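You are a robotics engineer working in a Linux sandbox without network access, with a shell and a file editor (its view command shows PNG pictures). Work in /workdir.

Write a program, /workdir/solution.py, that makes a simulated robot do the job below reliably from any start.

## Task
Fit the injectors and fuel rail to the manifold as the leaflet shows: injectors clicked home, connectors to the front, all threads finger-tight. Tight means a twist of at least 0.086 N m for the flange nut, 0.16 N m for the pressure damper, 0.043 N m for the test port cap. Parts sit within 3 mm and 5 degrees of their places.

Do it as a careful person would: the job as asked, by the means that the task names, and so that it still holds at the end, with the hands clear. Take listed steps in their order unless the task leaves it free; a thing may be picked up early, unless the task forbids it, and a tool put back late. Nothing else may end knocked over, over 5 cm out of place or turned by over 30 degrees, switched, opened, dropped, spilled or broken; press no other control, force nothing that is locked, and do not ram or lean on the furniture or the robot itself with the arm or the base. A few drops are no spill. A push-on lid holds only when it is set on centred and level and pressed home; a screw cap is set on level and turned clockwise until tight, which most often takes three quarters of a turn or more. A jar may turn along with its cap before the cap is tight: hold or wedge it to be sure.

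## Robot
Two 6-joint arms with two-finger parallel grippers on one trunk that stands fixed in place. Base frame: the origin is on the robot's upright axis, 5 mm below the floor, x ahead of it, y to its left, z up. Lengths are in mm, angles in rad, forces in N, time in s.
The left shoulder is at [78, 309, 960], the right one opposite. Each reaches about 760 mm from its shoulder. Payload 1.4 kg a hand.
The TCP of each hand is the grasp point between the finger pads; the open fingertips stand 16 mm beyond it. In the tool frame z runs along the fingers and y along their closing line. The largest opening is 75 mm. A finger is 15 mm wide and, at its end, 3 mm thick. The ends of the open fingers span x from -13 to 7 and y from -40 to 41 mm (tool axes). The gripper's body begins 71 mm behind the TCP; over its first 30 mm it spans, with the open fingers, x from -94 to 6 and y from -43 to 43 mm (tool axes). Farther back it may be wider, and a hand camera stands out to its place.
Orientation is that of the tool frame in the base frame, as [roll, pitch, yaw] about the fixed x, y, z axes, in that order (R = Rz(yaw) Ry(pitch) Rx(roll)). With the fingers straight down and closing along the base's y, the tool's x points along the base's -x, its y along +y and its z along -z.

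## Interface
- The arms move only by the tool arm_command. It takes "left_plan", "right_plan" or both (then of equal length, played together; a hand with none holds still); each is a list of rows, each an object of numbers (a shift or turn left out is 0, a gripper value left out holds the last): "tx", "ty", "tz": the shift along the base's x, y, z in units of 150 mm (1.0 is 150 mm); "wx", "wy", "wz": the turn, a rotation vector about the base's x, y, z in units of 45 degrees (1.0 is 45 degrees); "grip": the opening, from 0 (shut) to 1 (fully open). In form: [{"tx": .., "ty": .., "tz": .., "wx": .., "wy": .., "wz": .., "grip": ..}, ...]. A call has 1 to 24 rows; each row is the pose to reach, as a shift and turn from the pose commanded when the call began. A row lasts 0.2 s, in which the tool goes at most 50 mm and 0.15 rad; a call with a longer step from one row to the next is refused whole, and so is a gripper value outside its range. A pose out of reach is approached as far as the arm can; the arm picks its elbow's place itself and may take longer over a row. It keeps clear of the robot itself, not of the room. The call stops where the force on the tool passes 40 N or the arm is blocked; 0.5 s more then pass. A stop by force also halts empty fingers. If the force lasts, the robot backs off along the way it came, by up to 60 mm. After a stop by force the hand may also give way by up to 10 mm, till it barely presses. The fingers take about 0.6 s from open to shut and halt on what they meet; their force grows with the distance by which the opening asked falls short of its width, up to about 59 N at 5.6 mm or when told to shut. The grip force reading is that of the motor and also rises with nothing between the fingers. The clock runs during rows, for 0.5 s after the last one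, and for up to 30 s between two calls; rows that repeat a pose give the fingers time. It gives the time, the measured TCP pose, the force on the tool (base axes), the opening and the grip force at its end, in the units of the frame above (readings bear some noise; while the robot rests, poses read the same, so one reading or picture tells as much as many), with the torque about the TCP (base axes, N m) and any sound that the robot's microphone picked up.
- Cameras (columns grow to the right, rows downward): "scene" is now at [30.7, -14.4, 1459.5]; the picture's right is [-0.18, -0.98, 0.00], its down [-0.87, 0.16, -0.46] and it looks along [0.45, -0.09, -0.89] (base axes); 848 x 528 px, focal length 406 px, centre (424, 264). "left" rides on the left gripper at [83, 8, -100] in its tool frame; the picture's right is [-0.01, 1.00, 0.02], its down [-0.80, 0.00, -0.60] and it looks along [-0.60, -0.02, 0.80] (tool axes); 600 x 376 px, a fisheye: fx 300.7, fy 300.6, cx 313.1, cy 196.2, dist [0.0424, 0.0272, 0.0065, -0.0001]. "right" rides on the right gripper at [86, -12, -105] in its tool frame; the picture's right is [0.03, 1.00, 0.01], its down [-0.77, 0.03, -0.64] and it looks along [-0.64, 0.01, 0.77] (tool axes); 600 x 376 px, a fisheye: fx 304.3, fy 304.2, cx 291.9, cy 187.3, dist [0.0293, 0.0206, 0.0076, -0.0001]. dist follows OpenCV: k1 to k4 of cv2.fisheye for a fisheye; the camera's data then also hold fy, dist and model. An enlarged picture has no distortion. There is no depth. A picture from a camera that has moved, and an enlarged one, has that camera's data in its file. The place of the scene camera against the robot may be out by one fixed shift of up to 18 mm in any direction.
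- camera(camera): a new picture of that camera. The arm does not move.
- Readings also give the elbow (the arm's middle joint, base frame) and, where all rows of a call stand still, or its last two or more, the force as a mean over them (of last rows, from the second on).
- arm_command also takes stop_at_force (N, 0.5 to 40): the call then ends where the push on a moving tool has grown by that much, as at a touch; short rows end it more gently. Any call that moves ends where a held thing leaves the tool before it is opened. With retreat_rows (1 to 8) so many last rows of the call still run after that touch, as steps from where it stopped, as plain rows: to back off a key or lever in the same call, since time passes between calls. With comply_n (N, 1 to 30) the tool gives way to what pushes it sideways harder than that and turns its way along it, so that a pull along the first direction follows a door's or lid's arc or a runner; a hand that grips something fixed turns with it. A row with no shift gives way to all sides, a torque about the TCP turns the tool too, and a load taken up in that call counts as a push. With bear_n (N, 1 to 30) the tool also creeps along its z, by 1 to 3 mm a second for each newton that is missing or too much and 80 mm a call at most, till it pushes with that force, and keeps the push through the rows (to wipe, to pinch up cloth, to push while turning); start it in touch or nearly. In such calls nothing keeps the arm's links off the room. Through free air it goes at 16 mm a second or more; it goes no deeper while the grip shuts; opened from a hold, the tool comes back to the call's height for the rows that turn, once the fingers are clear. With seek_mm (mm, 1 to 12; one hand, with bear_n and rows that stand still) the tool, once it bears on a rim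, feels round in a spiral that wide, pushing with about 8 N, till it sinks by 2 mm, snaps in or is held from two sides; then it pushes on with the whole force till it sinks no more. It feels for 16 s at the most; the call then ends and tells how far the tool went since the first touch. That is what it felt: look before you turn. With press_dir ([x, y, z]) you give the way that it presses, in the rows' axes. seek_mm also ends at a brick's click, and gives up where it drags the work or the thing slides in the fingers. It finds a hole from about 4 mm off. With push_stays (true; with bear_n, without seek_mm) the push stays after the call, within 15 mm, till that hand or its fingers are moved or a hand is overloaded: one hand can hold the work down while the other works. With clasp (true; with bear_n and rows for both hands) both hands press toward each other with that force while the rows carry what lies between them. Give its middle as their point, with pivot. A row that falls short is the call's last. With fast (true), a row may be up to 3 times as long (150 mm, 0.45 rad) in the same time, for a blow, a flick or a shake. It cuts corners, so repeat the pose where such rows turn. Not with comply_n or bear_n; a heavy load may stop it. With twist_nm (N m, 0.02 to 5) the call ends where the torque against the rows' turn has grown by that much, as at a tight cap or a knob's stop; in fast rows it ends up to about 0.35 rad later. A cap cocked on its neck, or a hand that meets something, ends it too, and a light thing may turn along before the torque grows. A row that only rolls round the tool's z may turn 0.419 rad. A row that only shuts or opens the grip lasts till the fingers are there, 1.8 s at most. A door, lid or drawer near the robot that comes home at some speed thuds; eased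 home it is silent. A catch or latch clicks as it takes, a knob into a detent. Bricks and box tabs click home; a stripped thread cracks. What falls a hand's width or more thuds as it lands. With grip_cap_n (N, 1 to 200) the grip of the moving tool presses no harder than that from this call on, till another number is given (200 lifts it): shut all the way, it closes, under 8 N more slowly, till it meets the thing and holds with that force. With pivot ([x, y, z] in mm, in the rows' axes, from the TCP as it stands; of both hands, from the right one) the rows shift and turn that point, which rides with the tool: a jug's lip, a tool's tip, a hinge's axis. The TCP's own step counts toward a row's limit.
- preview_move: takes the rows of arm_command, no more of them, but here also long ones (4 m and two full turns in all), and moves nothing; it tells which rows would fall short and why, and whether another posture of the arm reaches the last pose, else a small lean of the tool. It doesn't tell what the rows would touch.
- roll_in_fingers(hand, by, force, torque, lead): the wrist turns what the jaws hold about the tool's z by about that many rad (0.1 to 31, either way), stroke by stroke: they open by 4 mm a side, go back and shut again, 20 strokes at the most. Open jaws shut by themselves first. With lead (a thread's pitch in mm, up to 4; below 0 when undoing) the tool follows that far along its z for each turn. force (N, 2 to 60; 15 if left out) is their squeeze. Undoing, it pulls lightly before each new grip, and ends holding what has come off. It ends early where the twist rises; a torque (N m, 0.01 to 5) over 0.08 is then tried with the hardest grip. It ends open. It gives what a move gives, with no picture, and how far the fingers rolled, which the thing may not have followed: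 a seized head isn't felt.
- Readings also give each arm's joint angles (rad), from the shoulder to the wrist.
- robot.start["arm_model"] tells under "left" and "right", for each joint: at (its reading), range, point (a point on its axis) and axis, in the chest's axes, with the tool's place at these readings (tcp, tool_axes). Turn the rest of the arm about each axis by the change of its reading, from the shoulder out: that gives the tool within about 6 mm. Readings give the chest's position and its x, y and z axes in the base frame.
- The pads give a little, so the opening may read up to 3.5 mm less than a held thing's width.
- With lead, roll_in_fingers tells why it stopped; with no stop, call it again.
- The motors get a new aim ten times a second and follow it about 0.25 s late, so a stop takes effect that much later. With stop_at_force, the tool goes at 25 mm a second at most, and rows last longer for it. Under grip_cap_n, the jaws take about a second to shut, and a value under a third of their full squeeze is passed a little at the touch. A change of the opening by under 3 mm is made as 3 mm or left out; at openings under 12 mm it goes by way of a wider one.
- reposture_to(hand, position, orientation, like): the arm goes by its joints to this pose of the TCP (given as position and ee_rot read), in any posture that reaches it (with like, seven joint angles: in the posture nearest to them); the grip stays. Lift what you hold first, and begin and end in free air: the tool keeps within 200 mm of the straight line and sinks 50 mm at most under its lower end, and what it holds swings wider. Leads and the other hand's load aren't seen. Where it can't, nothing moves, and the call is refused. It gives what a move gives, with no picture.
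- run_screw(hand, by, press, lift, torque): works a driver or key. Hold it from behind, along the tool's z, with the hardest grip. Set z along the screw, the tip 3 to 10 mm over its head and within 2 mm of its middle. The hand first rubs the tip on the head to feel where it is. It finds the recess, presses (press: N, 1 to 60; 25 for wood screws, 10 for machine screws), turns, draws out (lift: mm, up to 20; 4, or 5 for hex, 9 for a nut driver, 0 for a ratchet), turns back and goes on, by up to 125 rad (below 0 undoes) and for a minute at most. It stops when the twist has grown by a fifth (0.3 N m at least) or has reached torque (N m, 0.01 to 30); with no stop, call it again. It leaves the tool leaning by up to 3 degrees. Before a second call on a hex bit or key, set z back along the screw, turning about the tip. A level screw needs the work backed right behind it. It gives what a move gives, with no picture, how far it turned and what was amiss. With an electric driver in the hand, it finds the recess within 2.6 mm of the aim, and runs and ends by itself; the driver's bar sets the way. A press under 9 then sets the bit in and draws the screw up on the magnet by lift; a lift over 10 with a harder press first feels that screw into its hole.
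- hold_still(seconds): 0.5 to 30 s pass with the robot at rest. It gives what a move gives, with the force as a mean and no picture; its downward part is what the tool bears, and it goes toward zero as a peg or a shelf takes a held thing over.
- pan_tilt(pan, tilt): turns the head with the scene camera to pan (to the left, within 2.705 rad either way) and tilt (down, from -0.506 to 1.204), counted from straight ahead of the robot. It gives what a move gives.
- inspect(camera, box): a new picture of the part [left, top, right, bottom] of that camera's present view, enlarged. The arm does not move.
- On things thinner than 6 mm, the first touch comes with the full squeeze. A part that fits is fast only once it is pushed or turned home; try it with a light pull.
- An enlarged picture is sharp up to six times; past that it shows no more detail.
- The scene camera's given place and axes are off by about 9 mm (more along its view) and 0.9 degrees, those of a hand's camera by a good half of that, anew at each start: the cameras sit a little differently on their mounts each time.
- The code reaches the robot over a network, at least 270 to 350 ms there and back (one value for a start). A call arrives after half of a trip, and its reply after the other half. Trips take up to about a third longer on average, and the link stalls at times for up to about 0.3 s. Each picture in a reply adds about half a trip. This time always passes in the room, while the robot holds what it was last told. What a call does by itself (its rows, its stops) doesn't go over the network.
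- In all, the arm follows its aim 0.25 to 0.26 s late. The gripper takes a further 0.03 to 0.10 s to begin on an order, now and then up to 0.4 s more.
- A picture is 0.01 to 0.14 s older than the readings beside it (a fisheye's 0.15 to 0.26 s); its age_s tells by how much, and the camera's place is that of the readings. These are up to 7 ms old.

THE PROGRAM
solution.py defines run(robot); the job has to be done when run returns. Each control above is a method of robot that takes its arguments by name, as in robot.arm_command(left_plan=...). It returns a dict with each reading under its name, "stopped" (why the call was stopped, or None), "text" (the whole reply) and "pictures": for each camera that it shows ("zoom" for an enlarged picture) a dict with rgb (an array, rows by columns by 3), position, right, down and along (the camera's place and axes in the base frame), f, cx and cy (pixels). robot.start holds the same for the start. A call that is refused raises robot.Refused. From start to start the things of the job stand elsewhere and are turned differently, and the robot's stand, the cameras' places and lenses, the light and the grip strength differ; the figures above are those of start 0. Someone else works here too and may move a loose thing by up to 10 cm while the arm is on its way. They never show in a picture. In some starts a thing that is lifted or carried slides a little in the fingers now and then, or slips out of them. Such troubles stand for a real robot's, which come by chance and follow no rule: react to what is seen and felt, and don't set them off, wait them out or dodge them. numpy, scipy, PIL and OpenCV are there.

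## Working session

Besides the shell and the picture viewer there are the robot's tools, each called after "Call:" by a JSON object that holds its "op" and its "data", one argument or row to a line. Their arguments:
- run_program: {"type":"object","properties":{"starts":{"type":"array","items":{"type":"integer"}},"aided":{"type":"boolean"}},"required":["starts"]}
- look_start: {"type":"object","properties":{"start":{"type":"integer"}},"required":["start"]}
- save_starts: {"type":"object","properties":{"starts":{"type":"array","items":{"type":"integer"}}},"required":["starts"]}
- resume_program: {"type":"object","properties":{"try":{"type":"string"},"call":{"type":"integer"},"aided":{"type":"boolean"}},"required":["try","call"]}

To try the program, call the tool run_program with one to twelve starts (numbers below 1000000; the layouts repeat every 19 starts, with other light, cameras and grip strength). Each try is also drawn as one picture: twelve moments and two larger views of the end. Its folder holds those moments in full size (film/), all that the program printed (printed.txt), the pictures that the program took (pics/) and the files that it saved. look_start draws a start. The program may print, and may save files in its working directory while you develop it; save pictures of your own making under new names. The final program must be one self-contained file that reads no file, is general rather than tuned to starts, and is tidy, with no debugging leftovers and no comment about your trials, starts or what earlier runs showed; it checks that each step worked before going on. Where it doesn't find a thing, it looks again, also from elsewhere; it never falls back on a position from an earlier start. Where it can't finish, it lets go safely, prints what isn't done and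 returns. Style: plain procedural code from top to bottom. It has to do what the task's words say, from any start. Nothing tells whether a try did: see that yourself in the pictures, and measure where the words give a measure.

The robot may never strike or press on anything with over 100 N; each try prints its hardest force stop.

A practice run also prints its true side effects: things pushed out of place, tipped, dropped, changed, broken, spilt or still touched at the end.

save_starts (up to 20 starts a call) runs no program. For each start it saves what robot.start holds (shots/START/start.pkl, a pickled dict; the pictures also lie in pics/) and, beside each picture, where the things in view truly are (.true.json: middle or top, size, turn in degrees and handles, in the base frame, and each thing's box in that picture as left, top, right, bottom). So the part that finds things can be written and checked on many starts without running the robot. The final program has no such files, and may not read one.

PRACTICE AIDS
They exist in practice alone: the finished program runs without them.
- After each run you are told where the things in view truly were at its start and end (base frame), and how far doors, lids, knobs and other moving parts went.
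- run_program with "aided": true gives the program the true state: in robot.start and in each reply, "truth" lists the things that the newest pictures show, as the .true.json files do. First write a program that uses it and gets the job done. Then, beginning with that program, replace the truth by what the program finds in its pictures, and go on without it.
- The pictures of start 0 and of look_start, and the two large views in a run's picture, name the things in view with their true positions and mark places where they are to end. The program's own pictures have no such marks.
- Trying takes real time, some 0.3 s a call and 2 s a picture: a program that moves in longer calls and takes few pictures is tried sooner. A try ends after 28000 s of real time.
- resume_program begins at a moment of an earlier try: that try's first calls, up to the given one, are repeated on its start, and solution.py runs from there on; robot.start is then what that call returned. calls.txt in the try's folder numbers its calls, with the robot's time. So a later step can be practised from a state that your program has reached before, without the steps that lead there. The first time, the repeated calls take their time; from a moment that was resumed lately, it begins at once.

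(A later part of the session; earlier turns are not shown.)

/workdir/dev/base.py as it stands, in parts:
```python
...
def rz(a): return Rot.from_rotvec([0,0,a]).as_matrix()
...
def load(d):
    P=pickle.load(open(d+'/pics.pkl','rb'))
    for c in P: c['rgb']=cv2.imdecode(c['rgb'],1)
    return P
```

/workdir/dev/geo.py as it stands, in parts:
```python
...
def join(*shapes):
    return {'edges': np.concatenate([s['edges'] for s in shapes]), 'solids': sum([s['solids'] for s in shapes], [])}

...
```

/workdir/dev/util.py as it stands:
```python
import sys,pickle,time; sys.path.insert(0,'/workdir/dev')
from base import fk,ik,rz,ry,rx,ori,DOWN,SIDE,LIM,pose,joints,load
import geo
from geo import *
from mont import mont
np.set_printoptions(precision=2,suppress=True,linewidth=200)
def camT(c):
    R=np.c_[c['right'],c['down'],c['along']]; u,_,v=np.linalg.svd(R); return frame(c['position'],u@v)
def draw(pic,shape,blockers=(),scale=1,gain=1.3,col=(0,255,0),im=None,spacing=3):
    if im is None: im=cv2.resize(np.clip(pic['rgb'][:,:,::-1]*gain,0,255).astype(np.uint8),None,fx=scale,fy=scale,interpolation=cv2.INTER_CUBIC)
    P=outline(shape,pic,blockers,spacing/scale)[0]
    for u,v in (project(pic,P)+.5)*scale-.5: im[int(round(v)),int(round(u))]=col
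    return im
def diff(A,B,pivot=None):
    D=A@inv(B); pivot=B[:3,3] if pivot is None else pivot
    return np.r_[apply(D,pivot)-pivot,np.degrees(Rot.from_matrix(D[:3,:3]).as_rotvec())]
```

View /workdir/runs/007_start3/pics/000_scene.png

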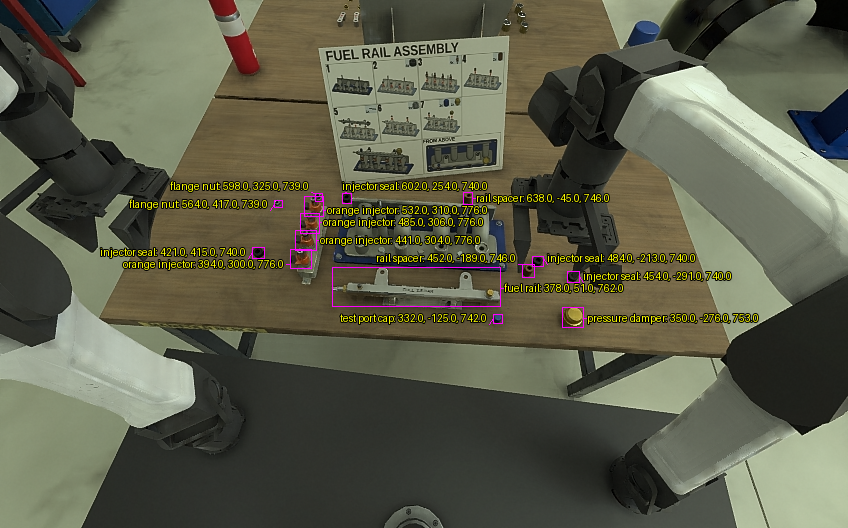

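```bash
cd /workdir && python -c "
import sys; sys.path.insert(0,'dev')
from model import *
P=load('runs/005_start3')
print([(i,c['cam'],c['rgb'].shape[:2]) for i,c in enumerate(P)])
"; cat shots/0/pics/000_scene.true.json | head -c 1500; cat shots/0/pics/000_left.json; cat dev/k1.py dev/e2.py
```

```text
[(0, 'scene', (528, 848)), (1, 'scene', (528, 848)), (2, 'scene', (528, 848)), (3, 'scene', (528, 848)), (4, 'scene', (528, 848)), (5, 'scene', (528, 848)), (6, 'scene', (528, 848)), (7, 'right', (376, 600)), (8, 'right', (600, 600)), (9, 'right', (376, 600)), (10, 'right', (600, 600)), (11, 'right', (376, 600)), (12, 'right', (600, 600)), (13, 'right', (376, 600)), (14, 'right', (600, 600)), (15, 'right', (376, 600)), (16, 'right', (600, 600)), (17, 'right', (376, 600)), (18, 'right', (600, 600)), (19, 'right', (376, 600)), (20, 'right', (600, 600)), (21, 'right', (376, 600)), (22, 'right', (600, 600)), (23, 'right', (376, 600)), (24, 'right', (600, 600)), (25, 'right', (376, 600)), (26, 'right', (600, 600)), (27, 'right', (376, 600)), (28, 'right', (600, 600)), (29, 'right', (376, 600)), (30, 'right', (600, 600)), (31, 'right', (376, 600)), (32, 'right', (600, 600)), (33, 'right', (376, 600)), (34, 'right', (600, 600)), (35, 'right', (376, 600)), (36, 'right', (600, 600)), (37, 'right', (376, 600)), (38, 'right', (600, 600)), (39, 'right', (376, 600)), (40, 'right', (600, 600)), (41, 'right', (376, 600)), (42, 'right', (600, 600)), (43, 'left', (376, 600)), (44, 'left', (600, 600)), (45, 'left', (376, 600)), (46, 'left', (600, 600)), (47, 'left', (376, 600)), (48, 'left', (600, 600)), (49, 'left', (376, 600)), (50, 'left', (600, 600)), (51, 'left', (376, 600)), (52, 'left', (600, 600)), (53, 'left', (376, 600)), (54, 'left', (600, 600)), (55, 'left', (376, 600)), (56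, 'left', (600, 600)), (57, 'left', (376, 600)), (58, 'left', (600, 600)), (59, 'left', (376, 600)), (60, 'left', (600, 600)), (61, 'left', (376, 600)), (62, 'left', (600, 600)), (63, 'left', (376, 600)), (64, 'left', (600, 600)), (65, 'left', (376, 600)), (66, 'left', (600, 600)), (67, 'left', (376, 600)), (68, 'left', (600, 600)), (69, 'left', (376, 600)), (70, 'left', (600, 600)), (71, 'left', (376, 600)), (72, 'left', (600, 600)), (73, 'left', (376, 600)), (74, 'left', (600, 600)), (75, 'left', (376, 600)), (76, 'left', (600, 600)), (77, 'left', (376, 600)), (78, 'left', (600, 600))]
{"time_s": 0.0, "things": [{"name": "injector seal", "centre": [549.0, -347.0, 751.0], "size": [22.0, 22.0, 12.0], "yaw": -7.0, "tilt": 0, "foot_top_z": [745.0, 757.0], "box": [527, 180, 538, 191]}, {"name": "injector seal", "centre": [390.0, -427.0, 751.0], "size": [22.0, 22.0, 12.0], "yaw": 133.0, "tilt": 0, "foot_top_z": [745.0, 757.0], "box": [588, 234, 601, 246]}, {"name": "injector seal", "centre": [348.0, 160.0, 751.0], "size": [22.0, 22.0, 12.0], "yaw": -17.0, "tilt": 0, "foot_top_z": [745.0, 757.0], "box": [300, 305, 313, 318]}, {"name": "injector seal", "centre": [418.0, 372.0, 751.0], "size": [22.0, 22.0, 12.0], "yaw": -152.0, "tilt": 0, "foot_top_z": [745.0, 757.0], "box": [186, 291, 201, 304]}, {"name": "fuel rail", "centre": [432.0, -40.0, 774.0], "size": [347.0, 61.0, 47.0], "yaw": -86.0, "tilt": 0, "foot_top_z": [750.0, 797.0], "box": [316, 222, 493, 282]}, {"name": "rail spacer", "centre": [597.0, -385.0, 758.0], "size": [19.0, 19.0, 25.0], "yaw": 137.0, "tilt": 0, "foot_top_z": [745.0, 770.0], "box": [537, 158, 548, 171]}, {"name": "orange injector", "centre": [449.0, 209.0, 787.0], "size": [21.0, 37.0, 74.0], "yaw": -156.0, "tilt": 0, "foot_top_z": [750.0, 824.0], "box":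 [260, 246, 285, 267]}, {"name": "orange injector", "centre": [497.0, 212.0, 787.0], "size": [21.0, 37.0, 74.0], "yaw": -168.0, "tilt": 0, "foot_top_z": [750.0, 824.0], "box": [259, 226, 283, 247]}, {"name": "orange injector", "centre": [540.0, 214.0, 787.0], "size": [21.0, 37.0, 74.0], "yaw{"position": [197.8, 437.3, 1124.9], "right": [0.0051, 0.9999, -0.0102], "down": [0.8019, 0.002, 0.5975], "along": [0.5975, -0.0112, -0.8019], "f": 300.7, "cx": 313.1, "cy": 196.2, "fy": 300.6, "dist": [0.0424, 0.0272, 0.0065, -0.0001], "model": "fisheye", "age_s": 0.192}from model import *
from scipy.optimize import least_squares
q,views=pickle.load(open('dev/ba5.pkl','rb'))
D=[]
for v in views:
    c=v['pics'][0]
    if c['cam']=='scene' or v['q']<.43: continue
    D.append(dict(run=v['run'],hand=c['cam'],q=joints(c['r'],c['cam']),X=inv(handT(c))@c['T'],Z=inv(v['T'])@c['T'],M=v['M'],H=handT(c),F=c['r'][c['cam']+'_ft_force'],tq=c['r'][c['cam']+'_ft_torque'],i=v['i']))
pickle.dump(D,open('dev/kin.pkl','wb'))
for run in RUNS:
  for h in SIDE:
    d=[x for x in D if x['run']==run and x['hand']==h]
    E=np.array([ik(h,*(lambda T:(T[:3,3],T[:3,:3]))(x['M']@x['Z']@inv(x['X'])))-x['q'] for x in d if ik(h,*(lambda T:(T[:3,3],T[:3,:3]))(x['M']@x['Z']@inv(x['X']))) is not None])
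    print(run,h,len(d),np.degrees(E.mean(0)),np.degrees(E.std(0)))
def run(robot):
    G.robot=robot; G.r=robot.start; t0=time.time()
    rail=[t for t in robot.start['truth'] if t['name']=='fuel rail'][0]
    A=rz(np.radians(rail['yaw']+90)); O=np.array(rail['centre'],float); O[2]=rail['foot_top_z'][0]-5
    rng=np.random.default_rng(1)
    home={'left':([250,480,1020],ori(0)),'right':([250,-480,1020],ori(0))}
    for h in home: goto(h,*home[h])
    c=snap('scene')
    u,v=project(c,O+A@[100,30,40])[0]
    snap('scene',[u-140,v-87,u+140,v+87])
    for P in ([130,90,50],[130,-90,50],[10,90,30],[10,-90,30],[100,247,40]):
        u,v=project(c,O+A@P)[0]; snap('scene',[u-70,v-44,u+70,v+44])
    for h in ('right','left'):
        s=SIDE[h]; n=0
        while n<18:
            P=np.array([rng.uniform(-60,120),s*rng.uniform(-90,260),rng.uniform(160,240)])
            R=A@ori(-s*rng.uniform(-30,110),rng.uniform(-15,30))@rx(rng.uniform(-.15,.15)); p=O+A@P
            q=ik(h,p,R)
            if q is None or q[2]<0.6 or np.any(q<LIM[:,0]+.1) or np.any(q>LIM[:,1]-.1): continue
            cam=p+R@[83,0,-100]; d=R.T@(O+A@[110,0,30]-cam); d/=np.linalg.norm(d)
            if d@[-.45,0,.89]<np.cos(.33) or cam[2]<O[2]+190: continue
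            n+=1
            goto(h,p,R,it=1)
            snap(h); snap(h,[100,0,500,330])
        goto(h,*home[h])
    print('real',time.time()-t0)
    dump()
```

```bash
cd /workdir && timeout 550 python dev/k2.py 2>&1 | head -40
```

```text
mode 
005_start0 l [0.57 0.88 0.93 0.15 0.14 0.15] [-2.12 -2.35 -5.31 -0.58  0.25  0.28] [-0.31  0.01  0.62 -1.96 -0.32  0.71]
005_start0 r [0.55 0.63 0.55 0.09 0.12 0.13] [-2.86 -1.3  -5.99  0.24 -0.45 -0.08] [-0.66  0.77 -0.05  2.1  -0.88  1.12]
005_start3 l [0.6  0.92 0.68 0.14 0.13 0.16] [ 1.46 -2.07  3.87 -0.24 -0.07 -0.07] [ 1.15  0.24  0.55  2.96  2.41 -2.25]
005_start3 r [0.78 0.71 0.69 0.12 0.1  0.12] [-0.43 -2.47  1.02  0.   -0.03 -0.03] [-0.96  1.06 -0.53  3.11 -1.37 -1.12]
006_start2 l [0.85 0.79 1.16 0.26 0.18 0.19] [ 3.19 -5.25 11.61 -0.02  0.52  0.13] [ 0.34  0.46 -0.31 -1.59 -0.55 -1.12]
006_start2 r [0.61 1.2  0.78 0.21 0.13 0.2 ] [3.96 1.34 7.32 0.13 0.51 0.06] [ 0.45  0.14 -0.17  0.69  0.49 -2.35]
006_start10 l [0.75 1.23 1.23 0.42 0.23 0.21] [-0.42  4.29  6.17 -0.01  0.1   0.17] [-1.38  0.44  0.35  2.48 -2.82 -1.72]
006_start10 r [1.29 1.25 1.05 0.13 0.12 0.16] [  0.83   0.88 -15.08  -0.02  -0.21   0.11] [-0.97  0.62 -0.75  2.8  -0.99  1.88]
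mode g
005_start0 l [0.54 0.99 0.98 0.13 0.12 0.13] [0.   0.47 0.65 0.36 0.52 2.73]
005_start0 r [0.56 0.63 0.53 0.1  0.11 0.13] [-0.   -0.04  0.7   0.21  0.05 -0.34]
005_start3 l [0.51 0.85 0.61 0.14 0.15 0.14] [-0.   -0.09  0.89  0.5   0.66  0.61]
005_start3 r [0.72 0.78 0.66 0.12 0.1  0.12] [-0.   -0.11  0.96  0.12 -0.25 -0.85]
006_start2 l [0.84 0.76 0.68 0.2  0.11 0.18] [0.   0.52 0.32 0.37 0.05 0.01]
006_start2 r [0.46 1.18 0.61 0.24 0.1  0.17] [-0.    0.15  0.22  0.37  0.58 -0.09]
006_start10 l [0.66 0.87 1.37 0.41 0.15 0.19] [-0.    0.53 -0.04  0.51  0.58 -0.04]
006_start10 r [1.48 2.62 0.8  0.08 0.3  0.16] [ 0.   -0.14 -0.15  0.83  0.41 -0.02]
mode gb
005_start0 l [0.54 0.95 0.93 0.12 0.11 0.11] [-0.    0.48  0.93  0.28  0.26  1.96] [-0.05 -0.01  0.01  0.   -0.06 -0.08]
005_start0 r [0.55 0.63 0.41 0.09 0.11 0.13] [-0.    0.12  1.19  0.19 -0.16 -0.45] [ 0.01 -0.02  0.1   0.1  -0.04 -0.01]
005_start3 l [0.66 1.03 0.93 0.2  0.21 0.13] [ 0.   -0.35  0.77  0.22 -0.54 -0.04] [-0.11 -0.05 -0.02 -0.04 -0.06 -0.18]
005_start3 r [0.66 0.78 0.6  0.12 0.12 0.11] [-0.   -0.24  1.06  0.07 -0.51 -1.42] [-0.02  0.05  0.01  0.02 -0.07 -0.06]
006_start2 l [0.62 0.57 0.69 0.2  0.1  0.18] [0.   0.72 0.05 0.46 0.36 0.06] [-0.41  0.07  0.69  0.44 -0.    0.15]
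006_start2 r [0.54 0.88 0.59 0.21 0.15 0.17] [-0.    0.17  0.13  0.36  0.51  0.02] [-0.46 -0.1   0.16  0.22 -0.25 -0.27]
006_start10 l [0.43 0.71 1.28 0.38 0.14 0.18] [ 0.    0.53 -0.09  0.64  0.13 -0.05] [-0.47  0.15 -0.03 -0.18  0.22 -0.31]
006_start10 r [1.09 1.42 0.8  0.11 0.26 0.15] [ 0.    0.    0.06  0.62  0.16 -0.02] [-0.4   0.12 -1.15 -1.26 -0.29 -0.21]
mode q
005_start0 l [0.61 0.85 0.95 0.14 0.13 0.13] [ 0.62  0.39 -0.48 -0.75 -0.37 -0.03]
005_start0 r [0.55 0.54 0.54 0.11 0.13 0.17] [-0.76 -0.34  0.17  0.08 -0.14 -0.35]
005_start3 l [0.6  0.87 0.66 0.13 0.14 0.14] [-0.17 -0.36 -0.21 -0.26 -0.56 -0.08]
005_start3 r [0.66 0.76 0.68 0.12 0.14 0.16] [-0.73 -0.23  0.36  0.26  0.09 -0.3 ]
006_start2 l [0.87 0.82 0.84 0.19 0.1  0.18] [ 0.49 -0.1  -1.   -0.99 -0.21  0.04]
006_start2 r [0.68 1.01 0.72 0.22 0.13 0.2 ] [-0.29 -0.15 -0.21 -0.23 -0.4  -0.13]
006_start10 l [0.64 0.83 1.27 0.39 0.17 0.21] [-0.32  0.16 -0.36 -0.5  -0.09 -0.21]
006_start10 r [0.53 0.91 0.58 0.09 0.12 0.16] [-0.05  0.01 -0.16 -0.36 -0.21 -0.02]
mode gq
005_start0 l [0.56 0.88 0.97 0.14 0.13 0.13] [-0.    0.46  0.42  0.32 -0.04  0.31] [ 0.62 -0.03 -0.29 -0.34 -0.47 -0.02]
005_start0 r [0.53 0.55 0.53 0.11 0.13 0.15] [-0.    0.11  0.73  0.23  0.36 -3.19] [-0.75 -0.29  0.34  0.43  0.27 -0.39]
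005_start3 l [0.47 0.85 0.59 0.12 0.11 0.14] [-0.   -0.04 -0.09  1.45  0.2  -0.43] [-0.09  0.07  0.19  1.05 -0.4  -0.08]
```

```bash
cd /workdir && cat > dev/r1.py <<'E'
from model import *
import json
for s in range(19):
    tr=json.load(open(f'shots/{s}/pics/000_scene.true.json'))['things']
    rail=[t for t in tr if t['name']=='fuel rail'][0]
    A=rz(np.radians(rail['yaw']+90)); O=np.array(rail['centre'],float); O[2]=rail['foot_top_z'][0]-5; O=O+A@[86.6,-5.2,0]
    def d(P): P=O+A@P; return '%d/%d'%(np.hypot(P[0]-60,P[1]-300),np.hypot(P[0]-60,P[1]+300))
    print(s,O.round(),rail['yaw']+90,'boss',[d([0,y,0]) for y in(132,44,-44,-132)],'stud',[d([38,y,0]) for y in (88,-88)],'rack',[d([x,245,0]) for x in(-51,87)])
    print('    ',' '.join('%s:%d/%d'%(t['name'].split()[-1][:3],np.hypot(t['centre'][0]-60,t['centre'][1]-300),np.hypot(t['centre'][0]-60,t['centre'][1]+300)) for t in tr if t['name'] not in('fuel rail','orange injector')))
E
python dev/r1.py
```

```text
0 [519. -39. 745.] 4.0 boss ['495/596', '542/548', '599/510', '663/485'] stud ['549/603', '657/532'] rack ['402/635', '535/735']
     sea:811/491 sea:798/353 sea:320/542 sea:365/761 spa:870/543 nut:426/738 nut:772/500 dam:951/630 cap:510/819
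1 [ 445. -377.  739.] -44.0 boss ['752/476', '767/417', '792/370', '825/339'] stud ['795/474', '843/388'] rack ['696/535', '834/618']
     sea:584/405 sea:727/616 sea:811/275 sea:698/695 spa:877/295 spa:640/281 nut:615/483 dam:922/391
2 [ 483. -148.  732.] -7.0 boss ['541/522', '589/471', '645/431', '707/407'] stud ['596/527', '702/454'] rack ['448/568', '580/662']
     sea:456/664 sea:788/299 sea:606/262 sea:663/760 spa:856/363 spa:796/438 nut:486/724 nut:923/485 dam:733/314 cap:406/643
3 [465.  52. 734.] 4.0 boss ['412/624', '450/563', '501/511', '561/468'] stud ['464/621', '559/522'] rack ['336/681', '474/766']
     sea:665/432 sea:543/775 sea:378/800 sea:710/394 spa:673/631 spa:626/407 nut:538/824 nut:517/876 dam:644/290 cap:504/323
4 [417.  43. 743.] -1.0 boss ['380/596', '416/527', '466/465', '526/413'] stud ['431/585', '523/469'] rack ['310/666', '448/738']
     sea:615/391 sea:694/310 sea:547/815 sea:687/394 spa:695/590 nut:544/944 nut:346/830 dam:667/532 cap:364/824
5 [428.  12. 741.] 4.0 boss ['391/570', '438/509', '497/457', '564/417'] stud ['445/566', '555/470'] rack ['303/628', '439/712']
     sea:224/499 sea:685/438 sea:324/835 sea:335/392 spa:536/262 spa:833/616 nut:407/757 nut:638/375 dam:771/512 cap:730/309
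6 [ 464. -176.  738.] -4.0 boss ['538/485', '593/440', '656/408', '724/394'] stud ['594/494', '714/437'] rack ['434/524', '560/623']
     sea:764/271 sea:903/375 sea:867/378 sea:379/706 spa:821/453 spa:634/669 nut:541/275 nut:1056/683 dam:786/540 cap:806/583
7 [446. -24. 742.] -2.0 boss ['435/564', '478/502', '532/449', '594/407'] stud ['489/560', '590/460'] rack ['352/625', '488/707']
     sea:279/730 sea:763/572 sea:420/351 sea:242/633 spa:815/360 spa:833/424 nut:356/762 dam:650/376 cap:788/430 lea:852/744
8 [492. -88. 741.] 3.0 boss ['495/546', '550/500', '612/465', '679/445'] stud ['552/554', '670/490'] rack ['395/584', '524/684']
     sea:764/354 sea:381/641 sea:293/717 sea:322/677 spa:975/723 spa:774/406 nut:315/551 nut:735/630 dam:855/634
9 [ 430. -104.  735.] -7.0 boss ['472/506', '520/445', '577/395', '641/360'] stud ['527/503', '635/410'] rack ['382/566', '515/648']
     sea:800/309 sea:362/699 sea:328/500 sea:626/778 spa:927/514 spa:753/428 nut:275/614 nut:832/419 dam:669/270 cap:825/465
10 [506. -31. 740.] 4.0 boss ['479/592', '527/542', '584/502', '648/475'] stud ['534/597', '642/523'] rack ['388/634', '521/731']
     sea:310/563 sea:719/479 sea:863/582 sea:297/659 spa:791/420 nut:582/751 nut:734/361 dam:718/410 cap:300/740
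11 [374. 171. 744.] -5.0 boss ['325/684', '328/605', '354/528', '398/454'] stud ['362/661', '408/512'] rack ['308/773', '435/823']
     sea:609/550 sea:484/980 sea:391/883 sea:469/721 spa:481/689 spa:537/573 nut:273/816 nut:552/265 dam:568/550 cap:442/288 can:977/676
12 [516.  65. 735.] 2.0 boss ['462/671', '492/611', '535/558', '588/515'] stud ['511/668', '591/569'] rack ['396/725', '534/812']
     sea:430/800 sea:361/755 sea:612/966 sea:661/343 spa:620/406 spa:762/497 nut:478/898 nut:750/450 dam:687/639
13 [429.  85. 748.] 3.0 boss ['371/631', '404/564', '452/504', '511/453'] stud ['421/622', '509/508'] rack ['306/697', '444/773']
     sea:484/753 sea:386/914 sea:670/465 sea:447/819 spa:747/437 spa:774/625 nut:446/857 nut:650/594 dam:587/372 cap:500/341
14 [ 473. -112.  733.] 1.0 boss ['496/520', '552/472', '615/437', '683/418'] stud ['553/527', '673/463'] rack ['394/560', '522/659']
     sea:658/260 sea:840/419 sea:318/731 sea:439/671 spa:851/543 spa:879/411 nut:745/380 nut:409/781 dam:793/489 cap:332/587
15 [381.  -3. 738.] -2.0 boss ['368/538', '414/469', '472/407', '538/357'] stud ['422/527', '530/412'] rack ['284/610', '421/681']
     sea:310/751 sea:667/389 sea:534/753 spa:575/244 nut:693/282 dam:776/283 cap:637/358 lea:710/703 can:1120/735
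16 [486.   8. 747.] 0.0 boss ['454/612', '492/552', '542/500', '600/460'] stud ['506/609', '599/513'] rack ['377/667', '514/753']
     sea:355/710 sea:615/743 sea:568/833 sea:750/337 spa:888/561 spa:396/409 nut:677/266 dam:695/369 cap:737/483
17 [ 374. -338.  744.] -39.0 boss ['666/402', '693/341', '730/295', '775/270'] stud ['714/399', '784/316'] rack ['596/466', '734/544']
     sea:791/657 sea:908/312 sea:1079/504 sea:490/464 spa:1018/451 spa:891/405 nut:797/522 nut:844/251 dam:766/192 cap:598/567
18 [ 528. -141.  730.] 1.0 boss ['558/549', '612/509', '674/482', '740/470'] stud ['614/561', '732/512'] rack ['456/576', '583/683']
     sea:708/331 sea:349/584 sea:1033/685 sea:454/649 spa:580/339 spa:830/397 nut:427/688 nut:638/848 dam:778/634 cap:815/429
```

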